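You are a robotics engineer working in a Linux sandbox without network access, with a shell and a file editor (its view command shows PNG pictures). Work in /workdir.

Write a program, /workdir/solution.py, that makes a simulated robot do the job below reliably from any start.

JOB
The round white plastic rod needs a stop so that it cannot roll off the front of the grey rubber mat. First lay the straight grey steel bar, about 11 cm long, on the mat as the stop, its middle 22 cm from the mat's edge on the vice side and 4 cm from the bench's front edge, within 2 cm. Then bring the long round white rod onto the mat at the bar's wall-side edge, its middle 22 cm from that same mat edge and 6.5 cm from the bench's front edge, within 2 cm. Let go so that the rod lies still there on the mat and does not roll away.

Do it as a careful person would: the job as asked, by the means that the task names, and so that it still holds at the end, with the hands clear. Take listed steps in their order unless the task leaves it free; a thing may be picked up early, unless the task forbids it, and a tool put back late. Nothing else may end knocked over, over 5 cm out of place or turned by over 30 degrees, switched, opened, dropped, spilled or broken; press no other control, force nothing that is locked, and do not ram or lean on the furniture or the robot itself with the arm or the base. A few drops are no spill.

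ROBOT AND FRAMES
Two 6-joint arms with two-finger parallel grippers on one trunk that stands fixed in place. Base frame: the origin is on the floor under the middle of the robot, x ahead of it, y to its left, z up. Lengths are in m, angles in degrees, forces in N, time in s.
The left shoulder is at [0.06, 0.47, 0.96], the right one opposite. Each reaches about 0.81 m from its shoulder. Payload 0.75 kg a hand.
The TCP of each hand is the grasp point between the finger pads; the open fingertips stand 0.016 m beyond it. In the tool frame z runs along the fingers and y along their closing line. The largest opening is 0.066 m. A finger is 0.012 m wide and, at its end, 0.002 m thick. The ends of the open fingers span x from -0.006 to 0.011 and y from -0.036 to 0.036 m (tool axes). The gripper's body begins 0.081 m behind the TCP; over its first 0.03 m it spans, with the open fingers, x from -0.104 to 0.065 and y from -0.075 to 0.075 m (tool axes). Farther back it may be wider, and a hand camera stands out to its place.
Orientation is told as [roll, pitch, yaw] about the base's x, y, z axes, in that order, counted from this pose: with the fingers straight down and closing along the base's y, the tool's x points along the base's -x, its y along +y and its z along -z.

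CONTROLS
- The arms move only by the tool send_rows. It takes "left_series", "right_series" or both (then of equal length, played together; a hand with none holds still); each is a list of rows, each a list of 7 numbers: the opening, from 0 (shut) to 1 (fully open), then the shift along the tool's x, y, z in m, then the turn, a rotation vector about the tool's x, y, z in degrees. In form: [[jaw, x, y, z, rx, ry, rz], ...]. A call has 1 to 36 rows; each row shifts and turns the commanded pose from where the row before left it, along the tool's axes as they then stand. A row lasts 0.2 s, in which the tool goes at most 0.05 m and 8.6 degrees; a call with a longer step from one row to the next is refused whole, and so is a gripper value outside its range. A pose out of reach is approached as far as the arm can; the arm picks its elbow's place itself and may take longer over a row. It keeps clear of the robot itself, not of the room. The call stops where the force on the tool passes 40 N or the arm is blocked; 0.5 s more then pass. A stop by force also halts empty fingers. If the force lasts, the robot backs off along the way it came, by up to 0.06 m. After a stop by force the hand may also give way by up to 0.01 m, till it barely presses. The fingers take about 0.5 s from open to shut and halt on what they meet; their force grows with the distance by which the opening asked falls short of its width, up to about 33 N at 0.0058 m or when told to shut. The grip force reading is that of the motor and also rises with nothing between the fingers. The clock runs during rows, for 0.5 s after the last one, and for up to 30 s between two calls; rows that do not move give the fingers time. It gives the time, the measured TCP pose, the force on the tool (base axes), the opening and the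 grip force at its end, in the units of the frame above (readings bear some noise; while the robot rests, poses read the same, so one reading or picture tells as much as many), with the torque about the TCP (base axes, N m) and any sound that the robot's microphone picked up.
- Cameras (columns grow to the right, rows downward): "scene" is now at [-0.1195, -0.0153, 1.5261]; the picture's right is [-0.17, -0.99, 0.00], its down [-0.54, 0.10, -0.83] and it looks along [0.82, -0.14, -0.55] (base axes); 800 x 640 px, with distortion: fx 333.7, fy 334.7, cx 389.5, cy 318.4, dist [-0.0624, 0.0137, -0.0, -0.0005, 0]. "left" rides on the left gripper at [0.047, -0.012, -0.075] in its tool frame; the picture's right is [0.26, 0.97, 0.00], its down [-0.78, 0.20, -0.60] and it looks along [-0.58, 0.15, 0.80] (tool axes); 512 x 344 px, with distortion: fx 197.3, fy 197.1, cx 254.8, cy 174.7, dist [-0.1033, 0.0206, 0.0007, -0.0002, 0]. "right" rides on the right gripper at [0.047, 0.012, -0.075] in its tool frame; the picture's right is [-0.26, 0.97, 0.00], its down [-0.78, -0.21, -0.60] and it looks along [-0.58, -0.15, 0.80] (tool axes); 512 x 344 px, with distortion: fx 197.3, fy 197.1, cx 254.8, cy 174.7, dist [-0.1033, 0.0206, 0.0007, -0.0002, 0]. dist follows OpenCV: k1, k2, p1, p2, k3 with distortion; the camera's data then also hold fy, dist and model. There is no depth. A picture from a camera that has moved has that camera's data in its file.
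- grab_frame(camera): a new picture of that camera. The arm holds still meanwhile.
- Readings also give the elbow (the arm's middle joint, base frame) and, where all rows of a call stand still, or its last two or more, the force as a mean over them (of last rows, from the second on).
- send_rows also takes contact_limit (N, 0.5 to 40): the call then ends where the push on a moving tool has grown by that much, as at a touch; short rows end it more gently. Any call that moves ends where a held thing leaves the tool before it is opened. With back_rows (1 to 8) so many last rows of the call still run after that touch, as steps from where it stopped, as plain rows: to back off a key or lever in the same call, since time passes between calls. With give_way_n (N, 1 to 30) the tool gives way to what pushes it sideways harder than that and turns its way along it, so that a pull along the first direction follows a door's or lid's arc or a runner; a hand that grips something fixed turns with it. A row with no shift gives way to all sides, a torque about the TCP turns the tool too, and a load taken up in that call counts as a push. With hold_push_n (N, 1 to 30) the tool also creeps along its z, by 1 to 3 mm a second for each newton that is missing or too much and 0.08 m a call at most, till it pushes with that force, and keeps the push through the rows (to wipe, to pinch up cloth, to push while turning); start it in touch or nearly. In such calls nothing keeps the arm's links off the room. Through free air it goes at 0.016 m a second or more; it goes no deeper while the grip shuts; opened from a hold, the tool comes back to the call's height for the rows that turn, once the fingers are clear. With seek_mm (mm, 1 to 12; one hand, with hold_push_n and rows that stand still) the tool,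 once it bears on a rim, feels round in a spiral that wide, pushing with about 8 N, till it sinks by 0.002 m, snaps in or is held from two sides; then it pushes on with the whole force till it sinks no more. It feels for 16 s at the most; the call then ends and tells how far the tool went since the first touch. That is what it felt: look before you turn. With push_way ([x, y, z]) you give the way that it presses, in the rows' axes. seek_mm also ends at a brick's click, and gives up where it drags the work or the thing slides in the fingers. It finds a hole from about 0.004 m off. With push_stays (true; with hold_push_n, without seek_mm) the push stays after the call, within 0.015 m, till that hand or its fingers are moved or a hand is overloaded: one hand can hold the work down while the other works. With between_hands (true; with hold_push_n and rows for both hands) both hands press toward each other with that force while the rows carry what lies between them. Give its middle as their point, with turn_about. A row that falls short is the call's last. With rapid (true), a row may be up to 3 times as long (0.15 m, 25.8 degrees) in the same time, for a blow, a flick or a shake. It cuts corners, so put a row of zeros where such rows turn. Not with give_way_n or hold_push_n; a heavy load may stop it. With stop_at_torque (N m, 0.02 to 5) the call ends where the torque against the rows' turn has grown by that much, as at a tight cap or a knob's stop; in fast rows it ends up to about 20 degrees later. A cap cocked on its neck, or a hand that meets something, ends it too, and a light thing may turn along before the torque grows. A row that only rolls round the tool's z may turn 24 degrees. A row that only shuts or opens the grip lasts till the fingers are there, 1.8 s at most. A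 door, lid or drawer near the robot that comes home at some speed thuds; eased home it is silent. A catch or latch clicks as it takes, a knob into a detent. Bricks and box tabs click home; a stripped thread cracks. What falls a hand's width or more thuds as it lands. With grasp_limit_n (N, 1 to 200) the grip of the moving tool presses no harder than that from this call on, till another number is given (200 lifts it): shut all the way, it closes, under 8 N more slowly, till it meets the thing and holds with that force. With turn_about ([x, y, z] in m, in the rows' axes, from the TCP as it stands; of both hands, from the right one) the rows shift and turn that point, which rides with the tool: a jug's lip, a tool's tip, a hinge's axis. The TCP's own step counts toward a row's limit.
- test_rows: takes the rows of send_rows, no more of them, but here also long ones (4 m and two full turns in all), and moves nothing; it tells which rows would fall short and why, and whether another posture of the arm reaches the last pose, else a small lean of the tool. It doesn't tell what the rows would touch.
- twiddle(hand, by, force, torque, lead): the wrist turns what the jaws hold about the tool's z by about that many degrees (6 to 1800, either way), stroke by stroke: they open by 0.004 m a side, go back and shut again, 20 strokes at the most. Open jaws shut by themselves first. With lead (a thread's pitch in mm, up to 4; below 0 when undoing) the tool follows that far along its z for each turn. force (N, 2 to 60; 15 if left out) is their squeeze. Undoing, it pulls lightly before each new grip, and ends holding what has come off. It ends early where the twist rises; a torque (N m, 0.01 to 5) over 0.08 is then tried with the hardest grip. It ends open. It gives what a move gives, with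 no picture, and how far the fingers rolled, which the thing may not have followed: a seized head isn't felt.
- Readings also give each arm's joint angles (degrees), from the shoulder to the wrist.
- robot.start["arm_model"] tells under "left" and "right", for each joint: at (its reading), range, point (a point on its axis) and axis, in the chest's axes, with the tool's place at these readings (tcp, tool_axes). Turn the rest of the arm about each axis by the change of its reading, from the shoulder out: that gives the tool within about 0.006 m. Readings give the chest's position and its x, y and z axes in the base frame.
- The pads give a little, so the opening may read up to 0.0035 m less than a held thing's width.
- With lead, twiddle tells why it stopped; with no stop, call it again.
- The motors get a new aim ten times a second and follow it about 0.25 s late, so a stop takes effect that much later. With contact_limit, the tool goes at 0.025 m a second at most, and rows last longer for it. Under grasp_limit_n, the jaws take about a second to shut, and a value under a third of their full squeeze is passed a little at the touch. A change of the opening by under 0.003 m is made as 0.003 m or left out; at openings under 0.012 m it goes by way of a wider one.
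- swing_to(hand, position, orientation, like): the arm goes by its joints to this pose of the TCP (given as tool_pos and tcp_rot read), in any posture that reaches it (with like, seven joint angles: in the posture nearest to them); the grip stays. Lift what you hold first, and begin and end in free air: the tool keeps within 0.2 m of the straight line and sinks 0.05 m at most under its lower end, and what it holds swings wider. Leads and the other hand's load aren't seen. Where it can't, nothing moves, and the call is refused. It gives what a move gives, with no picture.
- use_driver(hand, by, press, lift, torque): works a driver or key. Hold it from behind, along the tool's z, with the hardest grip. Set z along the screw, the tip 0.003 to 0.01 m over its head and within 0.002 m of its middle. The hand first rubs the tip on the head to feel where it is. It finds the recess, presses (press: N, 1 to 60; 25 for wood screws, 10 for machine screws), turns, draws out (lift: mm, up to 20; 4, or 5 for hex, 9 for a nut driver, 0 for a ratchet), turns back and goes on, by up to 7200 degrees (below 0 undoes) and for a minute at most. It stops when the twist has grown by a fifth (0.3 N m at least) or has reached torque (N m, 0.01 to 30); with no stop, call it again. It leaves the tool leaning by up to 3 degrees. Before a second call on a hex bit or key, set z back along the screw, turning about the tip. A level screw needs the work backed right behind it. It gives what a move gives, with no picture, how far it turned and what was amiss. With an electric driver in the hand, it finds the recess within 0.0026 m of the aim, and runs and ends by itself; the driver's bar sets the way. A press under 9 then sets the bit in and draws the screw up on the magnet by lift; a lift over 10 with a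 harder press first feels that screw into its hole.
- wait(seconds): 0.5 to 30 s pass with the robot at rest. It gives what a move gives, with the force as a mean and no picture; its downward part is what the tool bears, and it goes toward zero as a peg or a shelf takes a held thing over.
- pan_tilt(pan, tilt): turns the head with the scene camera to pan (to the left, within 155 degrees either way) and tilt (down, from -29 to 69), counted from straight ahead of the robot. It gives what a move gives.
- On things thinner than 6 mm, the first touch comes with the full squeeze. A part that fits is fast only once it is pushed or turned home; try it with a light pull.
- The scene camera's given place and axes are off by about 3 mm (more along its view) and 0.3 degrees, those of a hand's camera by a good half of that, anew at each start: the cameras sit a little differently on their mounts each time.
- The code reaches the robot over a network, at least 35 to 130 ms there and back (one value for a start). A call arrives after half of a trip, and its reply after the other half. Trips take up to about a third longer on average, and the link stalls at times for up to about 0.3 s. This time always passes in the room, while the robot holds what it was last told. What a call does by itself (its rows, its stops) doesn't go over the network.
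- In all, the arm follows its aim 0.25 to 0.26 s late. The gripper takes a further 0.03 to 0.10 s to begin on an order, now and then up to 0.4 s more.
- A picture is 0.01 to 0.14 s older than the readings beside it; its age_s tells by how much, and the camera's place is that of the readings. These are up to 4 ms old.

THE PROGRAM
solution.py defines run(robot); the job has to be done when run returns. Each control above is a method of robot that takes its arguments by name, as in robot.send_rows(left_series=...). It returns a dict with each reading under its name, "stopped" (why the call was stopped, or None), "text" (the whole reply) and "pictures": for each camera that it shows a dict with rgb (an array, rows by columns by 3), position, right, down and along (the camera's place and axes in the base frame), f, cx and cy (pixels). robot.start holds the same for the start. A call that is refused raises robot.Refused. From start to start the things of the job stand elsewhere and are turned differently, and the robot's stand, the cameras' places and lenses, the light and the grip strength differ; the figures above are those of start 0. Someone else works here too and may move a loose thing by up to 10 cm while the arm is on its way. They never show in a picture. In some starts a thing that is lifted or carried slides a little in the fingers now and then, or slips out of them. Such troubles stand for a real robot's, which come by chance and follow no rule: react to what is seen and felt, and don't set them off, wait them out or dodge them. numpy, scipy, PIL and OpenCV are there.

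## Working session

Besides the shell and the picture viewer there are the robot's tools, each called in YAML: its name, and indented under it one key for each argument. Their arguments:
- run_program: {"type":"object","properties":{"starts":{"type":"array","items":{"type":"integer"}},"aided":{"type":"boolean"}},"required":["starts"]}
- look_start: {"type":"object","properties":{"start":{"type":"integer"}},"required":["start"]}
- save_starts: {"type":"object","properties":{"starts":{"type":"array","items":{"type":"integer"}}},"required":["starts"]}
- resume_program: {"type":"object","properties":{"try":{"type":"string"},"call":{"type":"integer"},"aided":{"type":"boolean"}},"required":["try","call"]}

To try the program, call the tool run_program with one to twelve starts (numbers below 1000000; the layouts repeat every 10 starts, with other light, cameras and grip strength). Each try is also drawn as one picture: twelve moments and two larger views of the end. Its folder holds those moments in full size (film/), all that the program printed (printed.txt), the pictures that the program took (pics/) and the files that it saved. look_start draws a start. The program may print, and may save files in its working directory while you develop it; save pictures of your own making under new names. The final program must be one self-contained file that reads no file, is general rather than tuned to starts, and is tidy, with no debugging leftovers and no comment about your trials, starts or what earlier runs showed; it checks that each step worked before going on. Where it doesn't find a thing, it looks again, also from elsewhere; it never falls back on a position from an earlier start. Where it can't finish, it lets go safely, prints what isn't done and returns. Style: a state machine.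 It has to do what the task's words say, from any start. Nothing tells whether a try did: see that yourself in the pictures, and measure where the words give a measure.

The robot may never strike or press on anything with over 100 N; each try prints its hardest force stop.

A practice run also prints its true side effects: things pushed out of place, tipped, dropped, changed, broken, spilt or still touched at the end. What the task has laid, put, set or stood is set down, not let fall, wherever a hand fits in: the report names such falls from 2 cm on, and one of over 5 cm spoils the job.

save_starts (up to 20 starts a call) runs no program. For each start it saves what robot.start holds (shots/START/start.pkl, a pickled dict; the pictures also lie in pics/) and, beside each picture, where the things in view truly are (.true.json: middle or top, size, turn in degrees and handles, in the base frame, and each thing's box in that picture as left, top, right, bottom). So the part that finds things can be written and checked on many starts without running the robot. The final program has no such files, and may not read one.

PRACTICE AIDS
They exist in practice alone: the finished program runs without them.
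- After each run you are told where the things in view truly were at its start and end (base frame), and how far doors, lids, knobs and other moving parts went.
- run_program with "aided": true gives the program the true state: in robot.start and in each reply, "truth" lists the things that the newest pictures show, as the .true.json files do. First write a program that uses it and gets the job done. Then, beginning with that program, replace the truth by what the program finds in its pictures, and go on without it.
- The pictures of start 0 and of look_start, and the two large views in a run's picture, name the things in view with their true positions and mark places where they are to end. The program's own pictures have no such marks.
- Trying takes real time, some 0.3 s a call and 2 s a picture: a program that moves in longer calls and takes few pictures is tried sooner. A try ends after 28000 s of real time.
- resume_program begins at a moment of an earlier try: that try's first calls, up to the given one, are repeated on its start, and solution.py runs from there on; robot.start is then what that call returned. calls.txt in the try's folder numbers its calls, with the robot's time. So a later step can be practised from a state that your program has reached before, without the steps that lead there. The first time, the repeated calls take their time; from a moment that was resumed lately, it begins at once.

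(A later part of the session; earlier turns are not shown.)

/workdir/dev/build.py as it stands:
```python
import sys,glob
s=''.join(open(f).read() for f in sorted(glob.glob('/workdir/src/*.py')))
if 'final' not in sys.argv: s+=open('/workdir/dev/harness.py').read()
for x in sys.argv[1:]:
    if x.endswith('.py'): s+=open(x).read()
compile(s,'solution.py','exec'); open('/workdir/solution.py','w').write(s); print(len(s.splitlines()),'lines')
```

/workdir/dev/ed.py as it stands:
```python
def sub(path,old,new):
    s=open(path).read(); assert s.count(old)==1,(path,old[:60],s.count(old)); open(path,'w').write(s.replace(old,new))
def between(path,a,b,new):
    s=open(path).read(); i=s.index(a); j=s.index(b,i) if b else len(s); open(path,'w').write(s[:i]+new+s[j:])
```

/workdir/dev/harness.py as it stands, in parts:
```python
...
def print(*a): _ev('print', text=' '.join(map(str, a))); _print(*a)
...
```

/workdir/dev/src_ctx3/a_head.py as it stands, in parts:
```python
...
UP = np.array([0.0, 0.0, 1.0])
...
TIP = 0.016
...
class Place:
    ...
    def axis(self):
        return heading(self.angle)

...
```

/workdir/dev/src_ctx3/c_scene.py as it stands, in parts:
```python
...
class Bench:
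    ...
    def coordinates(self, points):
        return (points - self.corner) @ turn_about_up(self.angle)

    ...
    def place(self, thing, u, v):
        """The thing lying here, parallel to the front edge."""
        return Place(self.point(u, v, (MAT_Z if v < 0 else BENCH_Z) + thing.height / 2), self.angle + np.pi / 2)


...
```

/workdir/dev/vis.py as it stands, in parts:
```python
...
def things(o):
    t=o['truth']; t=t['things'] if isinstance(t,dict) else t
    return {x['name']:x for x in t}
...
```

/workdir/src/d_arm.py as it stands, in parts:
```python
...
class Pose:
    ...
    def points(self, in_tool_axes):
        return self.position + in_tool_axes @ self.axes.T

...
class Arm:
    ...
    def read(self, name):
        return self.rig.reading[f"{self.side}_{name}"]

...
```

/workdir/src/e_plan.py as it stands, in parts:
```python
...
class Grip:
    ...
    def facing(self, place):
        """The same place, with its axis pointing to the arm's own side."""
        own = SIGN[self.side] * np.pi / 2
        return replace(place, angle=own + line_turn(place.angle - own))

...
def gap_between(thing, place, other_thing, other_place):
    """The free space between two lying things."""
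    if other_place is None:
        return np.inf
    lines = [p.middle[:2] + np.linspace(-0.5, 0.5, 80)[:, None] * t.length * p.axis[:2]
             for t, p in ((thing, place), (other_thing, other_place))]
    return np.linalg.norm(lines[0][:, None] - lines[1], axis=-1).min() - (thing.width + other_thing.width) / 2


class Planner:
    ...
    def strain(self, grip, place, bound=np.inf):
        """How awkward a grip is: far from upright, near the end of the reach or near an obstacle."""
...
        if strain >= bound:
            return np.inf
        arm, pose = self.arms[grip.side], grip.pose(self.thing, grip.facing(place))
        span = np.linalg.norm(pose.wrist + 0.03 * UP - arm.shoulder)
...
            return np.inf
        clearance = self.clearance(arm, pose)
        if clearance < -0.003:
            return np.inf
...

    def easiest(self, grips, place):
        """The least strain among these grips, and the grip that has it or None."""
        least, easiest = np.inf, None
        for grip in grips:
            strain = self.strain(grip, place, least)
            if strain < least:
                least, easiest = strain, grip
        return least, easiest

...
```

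```bash
cd /workdir && python - <<'E'
import sys; sys.path.insert(0,'dev')
from ed import *
sub('src/e_plan.py','''    lines = [p.middle[:2] + np.linspace(-0.5, 0.5, 80)[:, None] * t.length * p.axis[:2]
''','''    lines = [p.middle[:2] + np.linspace(-0.5, 0.5, 80)[:, None] * (t.length - t.width / 2) * p.axis[:2]
''')
between('src/e_plan.py','''        """How awkward a grip is''','''    def easiest''','''        """How awkward a grip is: far from upright, at the mat's edge, near the end of the reach or near an obstacle."""
        strain = (np.degrees(grip.lean) / 25) ** 4 + (grip.offset / 0.05) ** 2 + (np.degrees(grip.tilt) / 5) ** 2
        if strain >= bound:
            return np.inf
        arm, pose = self.arms[grip.side], grip.pose(self.thing, grip.facing(place))
        span = np.linalg.norm(pose.wrist + 0.03 * UP - arm.shoulder)
        if not 0.2 < span < PLANNED_REACH:
            return np.inf
        clearance = self.clearance(arm, pose)
        if clearance < -0.003:
            return np.inf
        middle, tips = self.bench.coordinates(np.array([place.middle, pose.points(TIP * UP)]))[:, 1]
        strain += 4 * (tips * np.sign(middle) < 0.015)
        return strain + (max(span - 0.555, 0) / 0.02) ** 2 + (max(0.02 - clearance, 0) / 0.006) ** 2

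''')
E
python dev/t_plan.py | grep '^[04689]'; python dev/build.py
```

```text
0 bar | l off 0.00 c7.4 lean 12 tilt 0 0 to [0.07 0.07] span 0.550 0.557 clr 0.042 0.048 | r off 0.00 c2.3 lean 22 tilt 3 0 to [ 0.04  -0.217] span 0.572 0.393 clr 0.042 0.033 1.4s
0 rod | r off 0.02 c3.9 lean 24 tilt 3 3 to [ 0.065 -0.217] span 0.574 0.395 clr 0.070 0.017 0.2s
4 bar | l off 0.00 c7.8 lean 20 tilt 0 -3 to [ 0.034 -0.125] span 0.517 0.571 clr 0.037 0.047 | r off 0.00 c1.0 lean 20 tilt 0 0 to [ 0.04  -0.217] span 0.563 0.509 clr 0.034 0.034 0.7s
4 rod | l off 0.00 c10.0 lean 8 tilt 0 0 to [ 0.034 -0.05 ] span 0.458 0.558 clr 0.056 0.053 | r off 0.02 c4.9 lean 26 tilt 3 3 to [ 0.065 -0.217] span 0.577 0.494 clr 0.032 0.017 2.5s
6 bar | l off 0.00 c11.5 lean 30 tilt 0 -6 to [ 0.034 -0.075] span 0.544 0.574 clr 0.025 0.063 | r off 0.00 c0.1 lean 10 tilt 0 0 to [ 0.04  -0.217] span 0.556 0.477 clr 0.038 0.036 0.7s
6 rod | l off 0.00 c7.5 lean 20 tilt 0 -3 to [ 0.034 -0.025] span 0.503 0.570 clr 0.053 0.070 | r off 0.02 c0.8 lean 16 tilt 0 0 to [ 0.065 -0.217] span 0.559 0.477 clr 0.038 0.018 2.8s
8 bar | l off 0.00 c11.8 lean 22 tilt 3 -6 to [ 0.058 -0.025] span 0.491 0.575 clr 0.014 0.055 | r off 0.00 c1.9 lean 22 tilt 3 0 to [ 0.04  -0.217] span 0.567 0.454 clr 0.025 0.033 1.1s
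8 rod | l off 0.00 c7.5 lean 20 tilt 0 -3 to [ 0.034 -0.025] span 0.486 0.570 clr 0.057 0.070 | r off 0.02 c0.8 lean 16 tilt 0 0 to [ 0.065 -0.217] span 0.559 0.477 clr 0.038 0.018 3.0s
9 bar | l off 0.00 c16.3 lean 28 tilt -6 -6 to [0.082 0.07 ] span 0.571 0.577 clr 0.016 0.026 | r off 0.00 c2.9 lean 24 tilt 3 0 to [ 0.04  -0.217] span 0.573 0.420 clr 0.030 0.033 1.6s
9 rod | r off 0.02 c3.2 lean 22 tilt 3 0 to [ 0.065 -0.217] span 0.574 0.441 clr 0.054 0.016 0.3s
1334 lines
```

run_program:
  starts: [0,9,6,8]
  aided: true

```text
start 0: the program ran to its end; ended at 324 s after 210 calls; force stops 1, the hardest at 40 N; side effects: none; picture: runs/010_start0/film.png
truly, at the start (base frame, m): tarnished steel bar middle [0.451, 0.075, 0.889], turned -90.0 degrees; rubber bench mat top [0.425, -0.31, 0.888], turned -90.0 degrees; long white rod middle [0.376, 0.1, 0.884], turned -90.0 degrees; throttle safety catch middle [0.493, -0.187, 0.948], turned to -0.0 degrees (shut 0.0, open 65.0); aluminium workpiece middle [0.33, 0.285, 1.023], turned -90.0 degrees; throttle lever middle [0.501, -0.149, 0.942], turned to -0.0 degrees (shut 0.0, open 10.0); coupler locking sleeve middle [0.484, -0.226, 0.908], slid to -0.0 (shut 0.0, open 0.005); air hose coupler middle [0.48, -0.247, 0.908], turned -12.0 degrees; vice jaw middle [0.318, 0.288, 0.955], slid to -0.0004 (shut -0.036, open 0.07); air die grinder middle [0.502, -0.143, 0.912], turned -12.0 degrees; vice handle middle [0.224, 0.288, 0.933], turned to -39.4 degrees (shut 0.0, open 360.0); fine buffing disc middle [0.535, 0.007, 0.909], turned -12.0 degrees; grinder spindle middle [0.531, -0.014, 0.909], turned to 0.0 degrees (shut 0.0, open 360.0); lamp power switch middle [0.329, -0.15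, 0.767], turned to 14.0 degrees (shut -14.0, open 14.0); vice tommy bar middle [0.221, 0.33, 0.882], slid to -0.0 (shut 0.0, open 0.132); rag can lid middle [0.65, 0.19, 1.064], turned -90.0 degrees
truly, at the end (base frame, m): tarnished steel bar middle [0.386, -0.253, 0.897], turned -87.0 degrees; rubber bench mat top [0.425, -0.31, 0.888], turned -90.0 degrees; long white rod middle [0.405, -0.255, 0.892], turned -86.0 degrees; aluminium workpiece middle [0.33, 0.285, 1.023], turned -90.0 degrees; vice jaw middle [0.318, 0.288, 0.955], slid to -0.0004 (shut -0.036, open 0.07); vice handle middle [0.224, 0.288, 0.933], turned to -39.4 degrees (shut 0.0, open 360.0); vice tommy bar middle [0.221, 0.33, 0.882], slid to -0.0 (shut 0.0, open 0.132); air hose coupler middle [0.48, -0.247, 0.908], turned -12.0 degrees; coupler locking sleeve middle [0.484, -0.226, 0.908], slid to -0.0 (shut 0.0, open 0.005); rubber bench mat middle [0.581, -0.394, 0.884], turned -91.0 degrees; throttle safety catch middle [0.493, -0.187, 0.948], turned to -0.0 degrees (shut 0.0, open 65.0); chalk jar lid middle [0.643, 0.321, 0.933], turned -90.0 degrees; throttle lever middle [0.501, -0.149, 0.942], turned to -0.0 degrees (shut 0.0, open 10.0)
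truly, parts that move: throttle safety catch turns from 0 (shut) to 65 (open) degrees: -0 at the start, -0 to -0 on the way, -0 at the end; throttle lever turns from 0 (shut) to 10 (open) degrees: -0 at the start, -0 to -0 on the way, -0 at the end; coupler locking sleeve slides from 0 (shut) to 5 (open) mm: -0 at the start, -0 to -0 on the way, -0 at the end; vice jaw slides from -36 (shut) to 70 (open) mm: -0.4 at the start, -0.4 to -0.4 on the way, -0.4 at the end; vice handle turns from 0 (shut) to 360 (open) degrees: -39.4 at the start, -39.4 to -39.4 on the way, -39.4 at the end; grinder spindle turns from 0 (shut) to 360 (open) degrees: 0 at the start, 0 to 0 on the way, 0 at the end; lamp power switch turns from -14 (shut) to 14 (open) degrees: 14 at the start, 14 to 14 on the way, 14 at the end; vice tommy bar slides from 0 (shut) to 132 (open) mm: -0 at the start, -0 to -0 on the way, -0 at the end
CARRY: the left arm was stopped: stopped in row 5 (left hand): the held thing left the tool; the commanded pose is now the measured one
APPROACH: the hand's camera does not find the steel bar where it was
CARRY: the left arm was stopped: stopped in row 4 (left hand): the force on the tool passed its limit at 40 N (the readings are from after the stop); the commanded pose is now the measured one
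APPROACH: the white rod is no longer where it was
Done: the bar lies on the mat as the stop, and the rod lies still at its wall side.

start 9: the program ran to its end; ended at 90 s after 41 calls; force stops 0; side effects: none; picture: runs/010_start9/film.png
truly, at the start (base frame, m): tarnished steel bar middle [0.528, 0.048, 0.889], turned -90.0 degrees; rubber bench mat top [0.475, -0.36, 0.888], turned -90.0 degrees; long white rod middle [0.447, 0.036, 0.884], turned -90.0 degrees; throttle lever middle [0.551, -0.199, 0.942], turned to -0.0 degrees (shut 0.0, open 10.0); coupler locking sleeve middle [0.534, -0.276, 0.908], slid to -0.0 (shut 0.0, open 0.005); air hose coupler middle [0.53, -0.297, 0.908], turned -12.0 degrees; air die grinder middle [0.552, -0.194, 0.912], turned -12.0 degrees; medium buffing disc middle [0.722, 0.665, 0.885], turned -90.0 degrees; lamp power switch middle [0.379, -0.2, 0.767], turned to 14.0 degrees (shut -14.0, open 14.0); grinder spindle middle [0.581, -0.064, 0.909], turned to 0.0 degrees (shut 0.0, open 360.0); aluminium workpiece middle [0.38, 0.235, 1.023], turned -90.0 degrees; vice tommy bar middle [0.271, 0.28, 0.882], slid to -0.0 (shut 0.0, open 0.132); vice jaw middle [0.368, 0.237, 0.955], slid to -0.0004 (shut -0.036, open 0.07); fine buffing disc middle [0.585, -0.043, 0.909], turned -12.0 degrees; coarse buffing disc middle [0.745, 0.775, 0.885], turned -90.0 degrees; fine buffing disc middle [0.772, 0.625, 0.885], turned -90.0 degrees
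truly, at the end (base frame, m): tarnished steel bar middle [0.599, 0.049, 0.889], turned -91.0 degrees; rubber bench mat top [0.475, -0.36, 0.888], turned -90.0 degrees; long white rod middle [0.447, 0.036, 0.884], turned -90.0 degrees; aluminium workpiece middle [0.38, 0.235, 1.023], turned -90.0 degrees; vice jaw middle [0.368, 0.237, 0.955], slid to -0.0004 (shut -0.036, open 0.07); vice handle middle [0.274, 0.238, 0.933], turned to -39.4 degrees (shut 0.0, open 360.0); vice tommy bar middle [0.271, 0.28, 0.882], slid to -0.0 (shut 0.0, open 0.132); air hose coupler middle [0.53, -0.297, 0.908], turned -12.0 degrees; coupler locking sleeve middle [0.534, -0.276, 0.908], slid to -0.0 (shut 0.0, open 0.005); throttle safety catch middle [0.543, -0.237, 0.948], turned to -0.0 degrees (shut 0.0, open 65.0); throttle lever middle [0.551, -0.199, 0.942], turned to -0.0 degrees (shut 0.0, open 10.0); rubber bench mat middle [0.63, -0.445, 0.884], turned -91.0 degrees
truly, parts that move: throttle lever turns from 0 (shut) to 10 (open) degrees: -0 at the start, -0 to -0 on the way, -0 at the end; coupler locking sleeve slides from 0 (shut) to 5 (open) mm: -0 at the start, -0 to -0 on the way, -0 at the end; lamp power switch turns from -14 (shut) to 14 (open) degrees: 14 at the start, 14 to 14 on the way, 14 at the end; grinder spindle turns from 0 (shut) to 360 (open) degrees: 0 at the start, 0 to 0 on the way, 0 at the end; vice tommy bar slides from 0 (shut) to 132 (open) mm: -0 at the start, -0 to -0 on the way, -0 at the end; vice jaw slides from -36 (shut) to 70 (open) mm: -0.4 at the start, -0.4 to -0.4 on the way, -0.4 at the end; vice handle turns from 0 (shut) to 360 (open) degrees: -39.4 at the start, -39.4 to -39.4 on the way, -39.4 at the end; throttle safety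 catch turns from 0 (shut) to 65 (open) degrees: -0 at the start, -0 to -0 on the way, -0 at the end
APPROACH: the hand's camera does not find the steel bar where it was
PLAN: no hand can safely take the steel bar where it lies
PLAN: no hand can safely take the steel bar where it lies
PLAN: no hand can safely take the steel bar where it lies
PLAN: no hand can safely take the steel bar where it lies
PLAN: no hand can safely take the steel bar where it lies
PLAN: no hand can safely take the steel bar where it lies
PLAN: no hand can safely take the steel bar where it lies
PLAN: no hand can safely take the steel bar where it lies
PLAN: no hand can safely take the steel bar where it lies
PLAN: no hand can safely take the steel bar where it lies
PLAN: no hand can safely take the steel bar where it lies
Not done: laying the steel bar and the white rod (no hand can safely take the steel bar where it lies).

start 6: the program ran to its end; ended at 273 s after 194 calls; force stops 1, the hardest at 40 N; side effects: none; picture: runs/010_start6/film.png
truly, at the start (base frame, m): tarnished steel bar middle [0.51, 0.093, 0.889], turned -90.0 degrees; rubber bench mat top [0.475, -0.26, 0.888], turned -90.0 degrees; long white rod middle [0.445, 0.113, 0.884], turned -90.0 degrees; throttle safety catch middle [0.543, -0.137, 0.948], turned to -0.0 degrees (shut 0.0, open 65.0); air hose coupler middle [0.53, -0.197, 0.908], turned -12.0 degrees; coupler locking sleeve middle [0.534, -0.176, 0.908], slid to -0.0 (shut 0.0, open 0.005); throttle lever middle [0.551, -0.099, 0.942], turned to -0.0 degrees (shut 0.0, open 10.0); air die grinder middle [0.552, -0.093, 0.912], turned -12.0 degrees; lamp power switch middle [0.379, -0.1, 0.767], turned to 14.0 degrees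 (shut -14.0, open 14.0); vice tommy bar middle [0.271, 0.38, 0.882], slid to -0.0 (shut 0.0, open 0.132); aluminium workpiece middle [0.38, 0.335, 1.023], turned -90.0 degrees; grinder spindle middle [0.581, 0.036, 0.909], turned to 0.0 degrees (shut 0.0, open 360.0); vice jaw middle [0.368, 0.338, 0.955], slid to -0.0004 (shut -0.036, open 0.07); fine buffing disc middle [0.585, 0.057, 0.909], turned -12.0 degrees; vice handle middle [0.274, 0.338, 0.933], turned to -39.4 degrees (shut 0.0, open 360.0); rubber bench mat middle [0.631, -0.344, 0.884], turned -91.0 degrees
truly, at the end (base frame, m): tarnished steel bar middle [0.444, -0.205, 0.897], turned -90.0 degrees; rubber bench mat top [0.475, -0.26, 0.888], turned -90.0 degrees; long white rod middle [0.468, -0.203, 0.892], turned -91.0 degrees; aluminium workpiece middle [0.38, 0.335, 1.023], turned -90.0 degrees; vice jaw middle [0.368, 0.338, 0.955], slid to -0.0004 (shut -0.036, open 0.07); vice handle middle [0.274, 0.338, 0.933], turned to -39.4 degrees (shut 0.0, open 360.0); vice tommy bar middle [0.271, 0.38, 0.882], slid to -0.0 (shut 0.0, open 0.132); air hose coupler middle [0.53, -0.197, 0.908], turned -12.0 degrees
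truly, parts that move: throttle safety catch turns from 0 (shut) to 65 (open) degrees: -0 at the start, -0 to -0 on the way, -0 at the end; coupler locking sleeve slides from 0 (shut) to 5 (open) mm: -0 at the start, -0 to -0 on the way, -0 at the end; throttle lever turns from 0 (shut) to 10 (open) degrees: -0 at the start, -0 to -0 on the way, -0 at the end; lamp power switch turns from -14 (shut) to 14 (open) degrees: 14 at the start, 14 to 14 on the way, 14 at the end; vice tommy bar slides from 0 (shut) to 132 (open) mm: -0 at the start, -0 to -0 on the way, -0 at the end; grinder spindle turns from 0 (shut) to 360 (open) degrees: 0 at the start, 0 to 0 on the way, 0 at the end; vice jaw slides from -36 (shut) to 70 (open) mm: -0.4 at the start, -0.4 to -0.4 on the way, -0.4 at the end; vice handle turns from 0 (shut) to 360 (open) degrees: -39.4 at the start, -39.4 to -39.4 on the way, -39.4 at the end
CARRY: the left arm was stopped: stopped in row 5 (left hand): the force on the tool passed its limit at 40 N (the readings are from after the stop); the commanded pose is now the measured one
Done: the bar lies on the mat as the stop, and the rod lies still at its wall side.

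start 8: the program ran to its end; ended at 273 s after 197 calls; force stops 1, the hardest at 40 N; side effects: none; picture: runs/010_start8/film.png
truly, at the start (base frame, m): tarnished steel bar middle [0.45, 0.152, 0.889], turned -90.0 degrees; rubber bench mat top [0.475, -0.26, 0.888], turned -90.0 degrees; long white rod middle [0.42, 0.109, 0.884], turned -90.0 degrees; aluminium workpiece middle [0.38, 0.335, 1.023], turned -90.0 degrees; vice jaw middle [0.368, 0.338, 0.955], slid to -0.0004 (shut -0.036, open 0.07); vice handle middle [0.274, 0.338, 0.933], turned to -39.4 degrees (shut 0.0, open 360.0); fine buffing disc middle [0.585, 0.057, 0.909], turned -12.0 degrees; grinder spindle middle [0.581, 0.036, 0.909], turned to 0.0 degrees (shut 0.0, open 360.0); throttle safety catch middle [0.543, -0.137, 0.948], turned to -0.0 degrees (shut 0.0, open 65.0); throttle lever middle [0.551, -0.099, 0.942], turned to -0.0 degrees (shut 0.0, open 10.0); air die grinder middle [0.552, -0.093, 0.912], turned -12.0 degrees; coupler locking sleeve middle [0.534, -0.176, 0.908], slid to -0.0 (shut 0.0, open 0.005); air hose coupler middle [0.53, -0.197, 0.908], turned -12.0 degrees; vice tommy bar middle [0.271, 0.38, 0.882], slid to -0.0 (shut 0.0, open 0.132); lamp power switch middle [0.379, -0.1, 0.767], turned to 14.0 degrees (shut -14.0, open 14.0); steel bushing middle [0.675, 0.038, 0.888], turned -90.0 degrees
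truly, at the end (base frame, m): tarnished steel bar middle [0.441, -0.2, 0.897], turned -90.0 degrees; rubber bench mat top [0.475, -0.26, 0.888], turned -90.0 degrees; long white rod middle [0.463, -0.201, 0.892], turned -90.0 degrees; aluminium workpiece middle [0.38, 0.335, 1.023], turned -90.0 degrees; vice jaw middle [0.368, 0.338, 0.955], slid to -0.0004 (shut -0.036, open 0.07); vice handle middle [0.274, 0.338, 0.933], turned to -39.4 degrees (shut 0.0, open 360.0); vice tommy bar middle [0.271, 0.38, 0.882], slid to -0.0 (shut 0.0, open 0.132); air hose coupler middle [0.53, -0.197, 0.908], turned -12.0 degrees
truly, parts that move: vice jaw slides from -36 (shut) to 70 (open) mm: -0.4 at the start, -0.4 to -0.4 on the way, -0.4 at the end; vice handle turns from 0 (shut) to 360 (open) degrees: -39.4 at the start, -39.4 to -39.4 on the way, -39.4 at the end; grinder spindle turns from 0 (shut) to 360 (open) degrees: 0 at the start, 0 to 0 on the way, 0 at the end; throttle safety catch turns from 0 (shut) to 65 (open) degrees: -0 at the start, -0 to -0 on the way, -0 at the end; throttle lever turns from 0 (shut) to 10 (open) degrees: -0 at the start, -0 to -0 on the way, -0 at the end; coupler locking sleeve slides from 0 (shut) to 5 (open) mm: -0 at the start, -0 to -0 on the way, -0 at the end; vice tommy bar slides from 0 (shut) to 132 (open) mm: -0 at the start, -0 to -0 on the way, -0 at the end; lamp power switch turns from -14 (shut) to 14 (open) degrees: 14 at the start, 14 to 14 on the way, 14 at the end
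SET_DOWN: the left arm was stopped: stopped in row 3 (left hand): the force on the tool passed its limit at 40 N (the readings are from after the stop); the commanded pose is now the measured one
Done: the bar lies on the mat as the stop, and the rod lies still at its wall side.
```

```bash
cd /workdir && cat > dev/t_stop.py <<'E'
import sys,pickle,glob; import numpy as np
from scipy.spatial.transform import Rotation
np.set_printoptions(precision=1,suppress=True,linewidth=220,formatter={'float':lambda x:'%6.1f'%x})
for f in [f for a in sys.argv[1:] for f in sorted(glob.glob(a+'/log.pkl'))]:
    L=pickle.load(open(f,'rb'))
    st=[i for i,(n,k,o) in enumerate(L) if o.get('stopped')]
    for j in st:
        print(f,j,L[j][2]['stopped'][:90]); 
        for i in range(j-3,j+2):
            n,k,o=L[i]
            if n!='send_rows': continue
            s='left' if 'left_series' in k else 'right'
            m=L[0][2]['arm_model'][s]; sh=np.array(m['point'][1])+L[0][2]['chest position']
            R=Rotation.from_euler('xyz',o[s+'_tcp_rot'],degrees=True).as_matrix()@np.diag([-1,1,-1]); w=np.array(o[s+'_tool_pos'])-.2*R[:,2]
            r=np.array(k[s+'_series'])
            print('  ',i,'n',len(r),'pos',np.array(o[s+'_tool_pos'])*1e3,'span %.3f'%np.linalg.norm(w-sh),'q',np.array(o[s+'_joint angles'])[[0,1,3,4,5,6]],'F',np.array(o[s+'_contact_force']),'w%.1f'%(o[s+'_grip_width']*1e3),'sum',R@r[:,1:4].sum(0)*1e3)
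E
python dev/t_stop.py 'runs/010*'; python - <<'E'
import pickle
L=pickle.load(open('/workdir/runs/010_start6/log.pkl','rb'))
for n,k,o in L:
    if o.get('stopped'): print(o['text'][:900])
E
```

```text
runs/010_start0/log.pkl 34 stopped in row 5 (left hand): the held thing left the tool; the commanded pose is now the 
   31 n 5 pos [ 449.6   80.6  917.9] span 0.522 q [  38.9   32.8   72.0   19.2   62.9  -59.8] F [   0.9    1.2  -13.2] w24.8 sum [   4.5   -3.5   53.2]
   32 n 5 pos [ 426.0   80.1  919.9] span 0.506 q [  40.7   29.2   77.7   19.2   60.5  -58.4] F [  19.0  -14.9   -5.9] w24.8 sum [ -27.0    0.7   -3.8]
   33 n 8 pos [ 423.0   17.0  927.4] span 0.542 q [  46.5   36.3   64.0   15.8   63.2  -50.2] F [ -17.0   19.0   -7.0] w24.8 sum [  -2.8  -64.4  -11.3]
   34 n 8 pos [ 421.0  -25.6  935.4] span 0.569 q [  49.9   42.6   51.4   13.7   67.0  -45.1] F [   7.3   -7.7    4.4] w0.0 sum [  -5.5  -63.5    0.3]
   35 n 7 pos [ 421.9  -26.5  981.5] span 0.579 q [  49.9   41.2   45.5   13.1   72.5  -43.3] F [  -1.0    2.4   -8.6] w0.0 sum [   0.3   -1.3   65.9]
runs/010_start0/log.pkl 78 stopped in row 4 (left hand): the force on the tool passed its limit at 40 N (the readings
   75 n 5 pos [ 471.6   38.0  917.3] span 0.556 q [  40.8   41.0   58.0   18.8   65.3  -52.0] F [   0.3   -0.5  -13.4] w24.8 sum [   4.3   -3.1   56.5]
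   76 n 6 pos [ 426.3   35.5  918.7] span 0.531 q [  43.9   34.7   69.0   19.7   61.4  -54.2] F [  20.5  -19.7   -4.3] w24.8 sum [ -48.7    1.3   -4.6]
   77 n 10 pos [ 422.8  -52.9  928.9] span 0.585 q [  51.4   48.9   41.4   13.3   69.4  -42.6] F [ -22.4   27.9  -10.1] w24.8 sum [  -2.8  -87.7  -12.3]
   78 n 6 pos [ 414.6  -52.0  922.0] span 0.580 q [  52.0   47.7   44.6   13.1   67.9  -42.2] F [ -21.1   25.3   -8.5] w24.8 sum [ -39.3   -4.5   20.2]
   79 n 3 pos [ 415.4  -52.5  921.5] span 0.581 q [  52.0   48.0   44.3   13.1   67.9  -42.3] F [ -15.0   18.8   -5.0] w24.8 sum [   1.2   -1.1   -0.9]
runs/010_start6/log.pkl 33 stopped in row 5 (left hand): the force on the tool passed its limit at 40 N (the readings
   30 n 5 pos [ 477.3   93.3  924.2] span 0.522 q [  33.5   33.3   72.2   28.7   61.0  -69.1] F [  22.8  -14.5   -5.7] w24.6 sum [ -34.8   -0.7   -2.7]
   31 n 8 pos [ 469.9   27.8  929.8] span 0.550 q [  40.0   39.2   60.8   25.3   61.2  -60.7] F [ -20.8   17.8   -8.1] w24.6 sum [  -8.0  -65.2  -17.0]
   32 n 8 pos [ 460.9  -38.5  927.6] span 0.585 q [  46.1   49.9   41.5   20.5   66.1  -50.7] F [ -25.4   25.4   -8.0] w24.6 sum [  -9.3  -65.6   -0.9]
   33 n 5 pos [ 443.2  -51.4  923.7] span 0.583 q [  48.3   49.6   42.6   19.4   65.2  -48.4] F [ -15.3   18.2   -6.0] w24.6 sum [ -26.8  -22.3   26.9]
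   34 n 3 pos [ 444.8  -52.7  926.4] span 0.584 q [  48.3   49.7   42.1   19.3   65.0  -48.5] F [   0.4   -0.9    0.8] w24.6 sum [   1.8   -1.4    0.9]
runs/010_start8/log.pkl 33 stopped in row 3 (left hand): the force on the tool passed its limit at 40 N (the readings
   30 n 9 pos [ 456.5   61.3  931.5] span 0.538 q [  41.4   34.5   66.0   14.1   64.3  -48.0] F [ -17.9   16.1   -6.9] w24.8 sum [  -1.4  -82.1   -0.0]
   31 n 9 pos [ 454.9  -19.9  931.2] span 0.584 q [  49.0   47.9   42.0    7.1   70.8  -37.9] F [ -21.5   25.6   -9.5] w24.8 sum [  -2.2  -81.1   -0.6]
   33 n 3 pos [ 453.3  -18.5  922.7] span 0.581 q [  49.0   47.5   44.1    7.4   69.3  -38.2] F [  -8.2    8.0   -6.0] w24.8 sum [   1.3    3.6   25.2]
   34 n 3 pos [ 454.9  -20.7  926.7] span 0.582 q [  49.0   47.6   43.5    7.4   69.1  -38.2] F [   6.4   -6.3    1.4] w24.8 sum [   2.0   -2.0    0.8]
time: 52.0
left_tool_pos: [0.4432, -0.0514, 0.9237]
left_tcp_rot: [3.2, -29.3, -92.8]
left_contact_force: [-15.3, 18.2, -6.0]
left_torque: [-0.26, -0.29, 0.16]
left_grip_width: 0.0246
left_grasp_force: 30.0
left_joint angles: [48.3, 49.6, 0.0, 42.6, 19.4, 65.2, -48.4]
left_elbow: [0.2379, 0.27, 1.109]
right_tool_pos: [0.2798, -0.4703, 1.1386]
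right_tcp_rot: [0.2, -0.1, 89.9]
right_contact_force: [-3.6, -0.5, -4.8]
right_torque: [0.0, -0.39, -0.01]
right_grip_width: 0.0661
right_grasp_force: 0.0
right_joint angles: [-0.1, -24.2, 0.0, 98.6, 0.0, 105.7, -90.0]
right_elbow: [-0.008, -0.4701, 1.2583]
left joints allow a turn about the tool's z of: [120.0, -220.0]
chest position: [0.0002, 0.0001, 0.9602]
chest axes: [[1.0, 0.0, -0.0001], [0.0, 1.0, 0.0], [0.0001, 0.0, 1.0]]
head pan, tilt: [2.2, 65.9]
stops so far: 1, the hardest at 40 N
stopped in row 5 (left hand): the force on the tool pass
```

View /workdir/runs/010_start9/film.png

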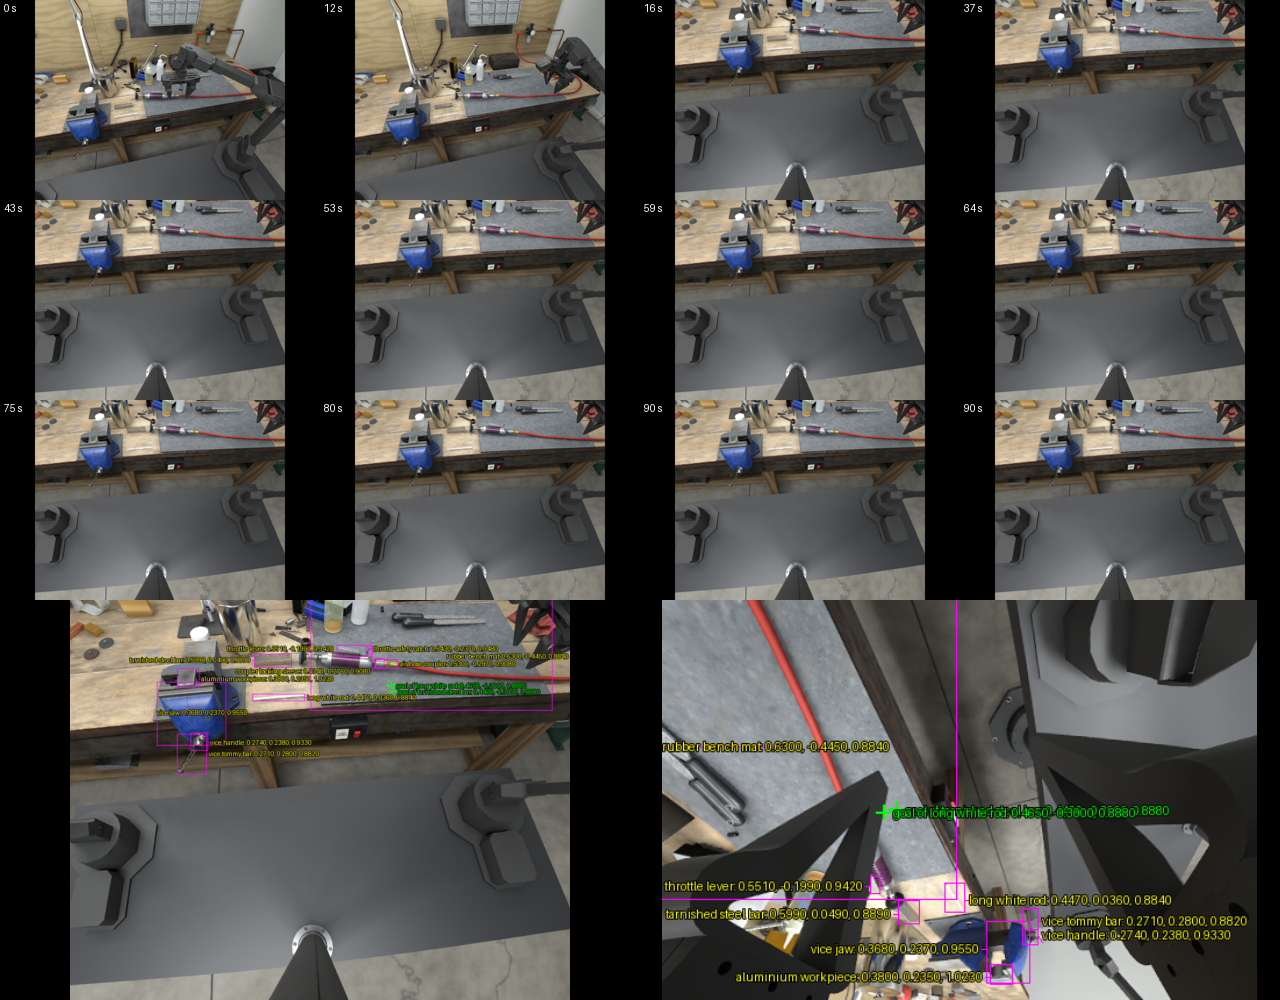

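```bash
cd /workdir && cat > dev/t_fric.py <<'E'
import sys,pickle,glob; import numpy as np
sys.path.insert(0,'dev')
from scipy.spatial.transform import Rotation
for f in [f for a in sys.argv[1:] for f in sorted(glob.glob(a+'/log.pkl'))]:
    L=pickle.load(open(f,'rb')); D=[]; prev=L[0][2]
    for n,k,o in L:
        if n=='send_rows' and not o['stopped']:
          for s in('left','right'):
            if s+'_series' not in k: continue
            q=np.array(o[s+'_joint angles']); dq=q-prev[s+'_joint angles']
            if q[3]<85 and abs(dq[3])>.3: D.append((s=='left',.02<o[s+'_grip_width']<.03 and k[s+'_series'][0][0]==0,np.sign(dq[3]),np.linalg.norm(o[s+'_contact_force'])*np.sin(np.radians(q[3]/2)),q[3]))
        if 'left_joint angles' in o: prev=o
    D=np.array(D); out=f[5:15]
    for s in(1,0):
        for load in(0,1):
            for w in(-1,1):
                d=D[(D[:,0]==s)&(D[:,1]==load)&(D[:,2]==w)] if len(D) else []
                out+=' %s%d%s '%('rl'[s],load,'+-'[w<0])+('%4.1f@%2.0f'%tuple(d[d[:,3].argmax(),3:]) if len(d) else '   -   ')
    print(out)
E
python dev/t_fric.py 'runs/00[5-9]*' 'runs/010*'
cat > dev/t_mover.py <<'E'
import sys,pickle,glob; import numpy as np
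sys.path.insert(0,'dev')
from vis import things; from kin import COR
for f in [f for a in sys.argv[1:] for f in sorted(glob.glob(a+'/log.pkl'))]:
    L=pickle.load(open(f,'rb')); cor=np.array(COR[int(f.split('start')[1].split('/')[0])%10]); last={}; held=False
    for i,(n,k,o) in enumerate(L):
        if n=='send_rows' and any(k[s][0][0]==0 for s in k if 'series' in s): last={}
        if 'truth' not in o or n not in('grab_frame','start'): continue
        if min(o['left_grip_width'],o['right_grip_width'])<.03 and max(o['left_grasp_force'],o['right_grasp_force'])>10: continue
        for nm,t in things(o).items():
            if nm not in('tarnished steel bar','long white rod'): continue
            p=(np.array(t['centre'][:2])-cor)*1e3
            if nm in last and np.linalg.norm(p-last[nm])>25: print(f[5:15],i,nm[-3:],last[nm].round(),'->',p.round(),'d %.0f'%np.linalg.norm(p-last[nm]),'z',t['centre'][2],'yaw',t['yaw'])
            last[nm]=p
E
python dev/t_mover.py 'runs/0*'
```

```text
005_start5 l0- 11.9@62 l0+  6.7@84 l1- 13.9@56 l1+ 14.4@58 r0-    -    r0+  2.8@34 r1-    -    r1+    -   
006_start2 l0- 11.5@53 l0+ 13.2@61 l1- 12.9@60 l1+ 14.9@61 r0- 11.7@85 r0+    -    r1-    -    r1+    -   
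006_start3 l0- 12.0@75 l0+ 13.9@77 l1-    -    l1+    -    r0-    -    r0+    -    r1-    -    r1+    -   
007_start0 l0- 11.9@50 l0+ 13.8@54 l1- 13.2@47 l1+ 15.2@73 r0- 13.0@50 r0+ 15.1@49 r1-    -    r1+    -   
007_start1 l0- 12.3@71 l0+ 14.2@74 l1- 13.8@75 l1+ 15.4@79 r0- 12.4@85 r0+    -    r1-    -    r1+    -   
007_start4 l0-  9.0@34 l0+  6.1@70 l1- 13.7@74 l1+ 14.7@45 r0- 11.6@48 r0+ 13.8@56 r1-    -    r1+    -   
009_start0 l0-  9.7@37 l0+    -    l1-    -    l1+    -    r0- 12.1@77 r0+ 11.7@38 r1-  7.9@34 r1+  8.6@39
009_start4 l0- 12.3@64 l0+ 13.1@43 l1- 13.6@74 l1+ 14.6@44 r0- 13.2@71 r0+ 15.0@72 r1-  6.4@53 r1+ 16.8@80
009_start8 l0- 11.6@50 l0+ 10.4@60 l1- 13.9@63 l1+ 16.2@79 r0- 13.7@71 r0+ 13.7@68 r1-  6.2@54 r1+ 16.3@74
010_start0 l0- 11.4@69 l0+ 11.9@53 l1- 14.0@64 l1+ 16.3@69 r0- 12.7@76 r0+ 14.1@72 r1- 14.6@61 r1+ 14.7@74
010_start6 l0- 12.8@62 l0+ 14.3@49 l1- 14.4@61 l1+ 16.3@72 r0- 11.2@67 r0+ 13.8@81 r1-  6.1@57 r1+  8.5@77
010_start8 l0- 12.6@62 l0+ 14.4@50 l1- 14.0@80 l1+    -    r0- 13.7@74 r0+ 15.3@82 r1-  5.9@52 r1+ 16.6@61
010_start9 l0- 10.8@77 l0+  3.1@54 l1-    -    l1+    -    r0-    -    r0+    -    r1-    -    r1+    -   Traceback (most recent call last):
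  File "/workdir/dev/t_mover.py", line 9, in <module>
    if min(o['left_grip_width'],o['right_grip_width'])<.03 and max(o['left_grasp_force'],o['right_grasp_force'])>10: continue
           ~^^^^^^^^^^^^^^^^^^^
KeyError: 'left_grip_width'
```

```bash
cd /workdir && python - <<'E'
import pickle,cv2,numpy as np,sys
sys.path.insert(0,'dev')
exec(''.join(open(f'src/{n}.py').read() for n in('a_head','b_fit','c_scene')))
L=pickle.load(open('runs/010_start9/log.pkl','rb'))
sc=[o['pictures']['scene'] for n,k,o in L if n=='grab_frame' and k['camera']=='scene']
hd=[o['pictures'][k['camera']] for n,k,o in L if n=='grab_frame' and k['camera']!='scene']
im=sc[-1]['rgb'][0:230,130:530]; im=cv2.resize(im,None,fx=3,fy=3,interpolation=cv2.INTER_CUBIC)
h=cv2.resize(hd[0]['rgb'],None,fx=1.5,fy=1.5)
out=np.zeros((im.shape[0]+h.shape[0],1200,3),np.uint8); out[:im.shape[0]]=im; out[im.shape[0]:,:h.shape[1]]=h
cv2.imwrite('pics/a.png',out[...,::-1])
E
```

```text
(no output)
```

View /workdir/pics/a.png

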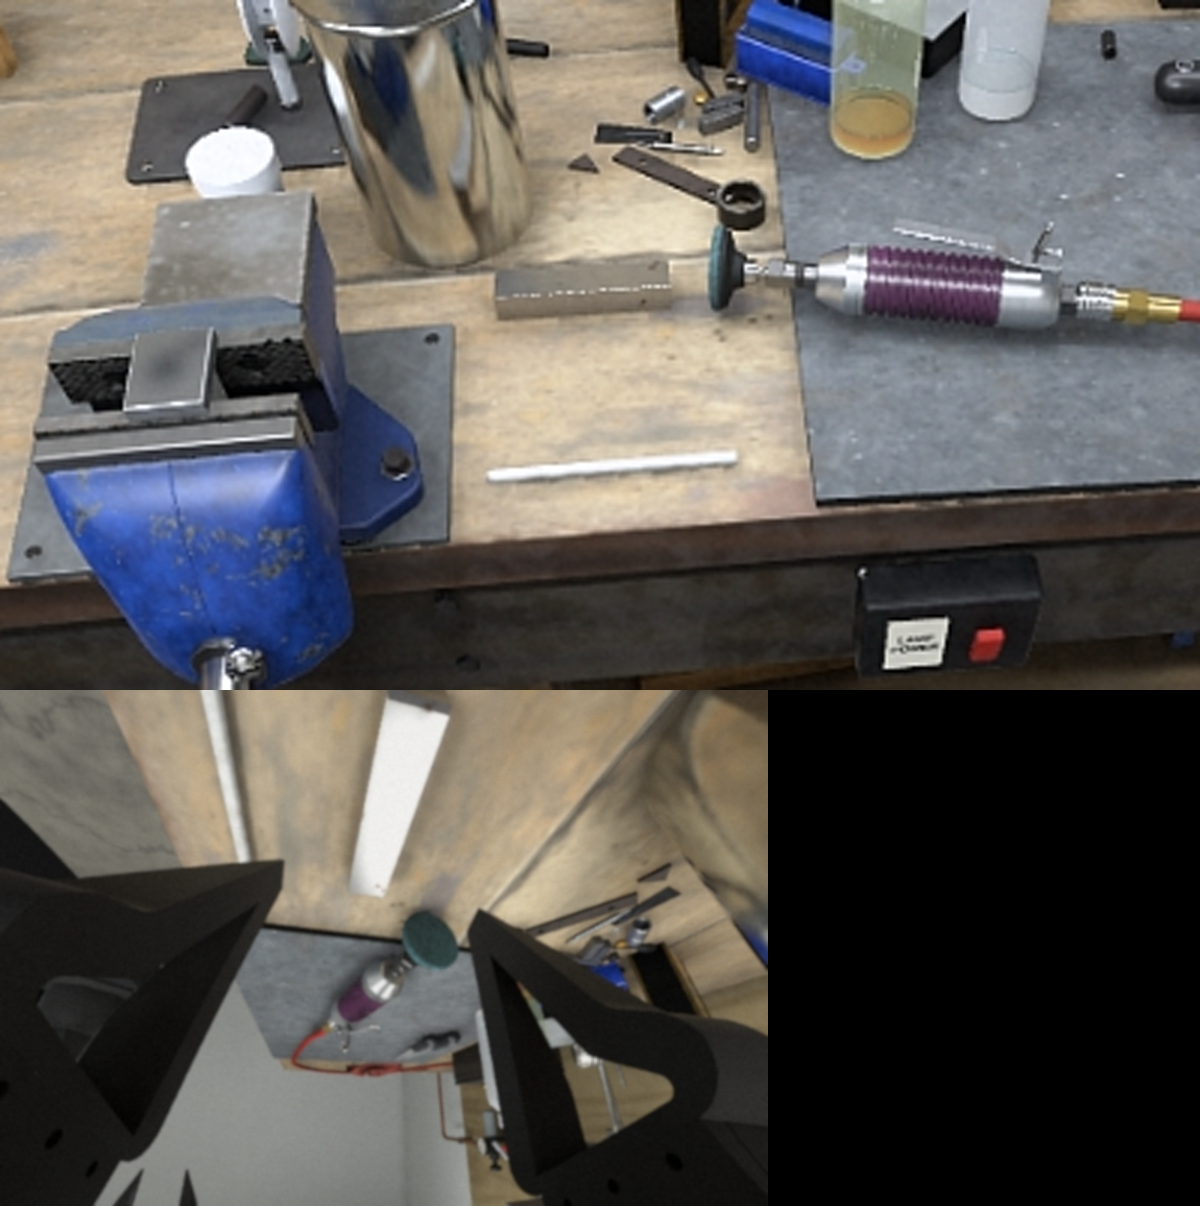

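```bash
cd /workdir && cat > dev/t_mover.py <<'E'
import sys,pickle,glob; import numpy as np
sys.path.insert(0,'dev')
from vis import things; from kin import COR
for f in [f for a in sys.argv[1:] for f in sorted(glob.glob(a+'/log.pkl'))]:
    L=pickle.load(open(f,'rb')); cor=np.array(COR[int(f.split('start')[1].split('/')[0])%10]); last={}; shut=False
    for i,(n,k,o) in enumerate(L):
        if n=='send_rows':
            shut=any(k[s][0][0]==0 for s in k if 'series' in s)
            if shut: last={}
        if 'truth' not in o or n not in('grab_frame','start') or shut: continue
        for nm,t in things(o).items():
            if nm not in('tarnished steel bar','long white rod'): continue
            p=(np.array(t['centre'][:2])-cor)*1e3
            if nm in last and np.linalg.norm(p-last[nm])>25: print(f[5:15],i,nm[-3:],last[nm].round(),'->',p.round(),'d %.0f'%np.linalg.norm(p-last[nm]),'z',t['centre'][2],'yaw',t['yaw'])
            last[nm]=p
E
python dev/t_mover.py 'runs/0*'; python - <<'E'
import json,glob
for s in (9,0,5):
    T=json.load(open(glob.glob(f'/workdir/shots/{s}/pics/*scene*.true.json')[0]))
    T=T if isinstance(T,list) else T.get('things',T)
    for t in T: print(s,{k:v for k,v in t.items() if k in('name','centre','size','top')})
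    break
E
```

```text
003_start1 13 bar [123.  74.] -> [ 70. 116.] d 68 z 0.889 yaw -88.0
004_start6 13 bar [110.  73.] -> [113. 140.] d 67 z 0.889 yaw -90.0
005_start5 41 bar [129. 116.] -> [ 64. 126.] d 66 z 0.889 yaw -88.0
007_start0 15 bar [101. 105.] -> [154. 132.] d 59 z 0.889 yaw -96.0
007_start4 57 bar [  47. -126.] -> [ 91. -75.] d 67 z 0.898 yaw -90.0
009_start8 16 bar [ 50. 132.] -> [148. 115.] d 99 z 0.889 yaw -87.0
010_start0 47 bar [70. 36.] -> [123.  61.] d 59 z 0.889 yaw -86.0
010_start9 15 bar [128. 128.] -> [199. 129.] d 71 z 0.889 yaw -91.0
9 {'name': 'tarnished steel bar', 'centre': [0.528, 0.048, 0.889], 'size': [0.115, 0.025, 0.019]}
9 {'name': 'rubber bench mat', 'top': [0.475, -0.36, 0.888], 'size': [0.44, 0.12]}
9 {'name': 'long white rod', 'centre': [0.447, 0.036, 0.884], 'size': [0.152, 0.008, 0.008]}
9 {'name': 'throttle lever', 'centre': [0.551, -0.199, 0.942]}
9 {'name': 'coupler locking sleeve', 'centre': [0.534, -0.276, 0.908]}
9 {'name': 'air hose coupler', 'centre': [0.53, -0.297, 0.908], 'size': [0.022, 0.019, 0.064]}
9 {'name': 'air die grinder', 'centre': [0.552, -0.194, 0.912], 'size': [0.041, 0.049, 0.185]}
9 {'name': 'medium buffing disc', 'centre': [0.722, 0.665, 0.885], 'size': [0.05, 0.05, 0.011]}
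9 {'name': 'lamp power switch', 'centre': [0.379, -0.2, 0.767]}
9 {'name': 'grinder spindle', 'centre': [0.581, -0.064, 0.909]}
9 {'name': 'aluminium workpiece', 'centre': [0.38, 0.235, 1.023], 'size': [0.038, 0.052, 0.036]}
9 {'name': 'vice tommy bar', 'centre': [0.271, 0.28, 0.882]}
9 {'name': 'vice jaw', 'centre': [0.368, 0.237, 0.955]}
9 {'name': 'fine buffing disc', 'centre': [0.585, -0.043, 0.909], 'size': [0.05, 0.05, 0.011]}
9 {'name': 'coarse buffing disc', 'centre': [0.745, 0.775, 0.885], 'size': [0.05, 0.05, 0.011]}
9 {'name': 'fine buffing disc', 'centre': [0.772, 0.625, 0.885], 'size': [0.05, 0.05, 0.011]}
```

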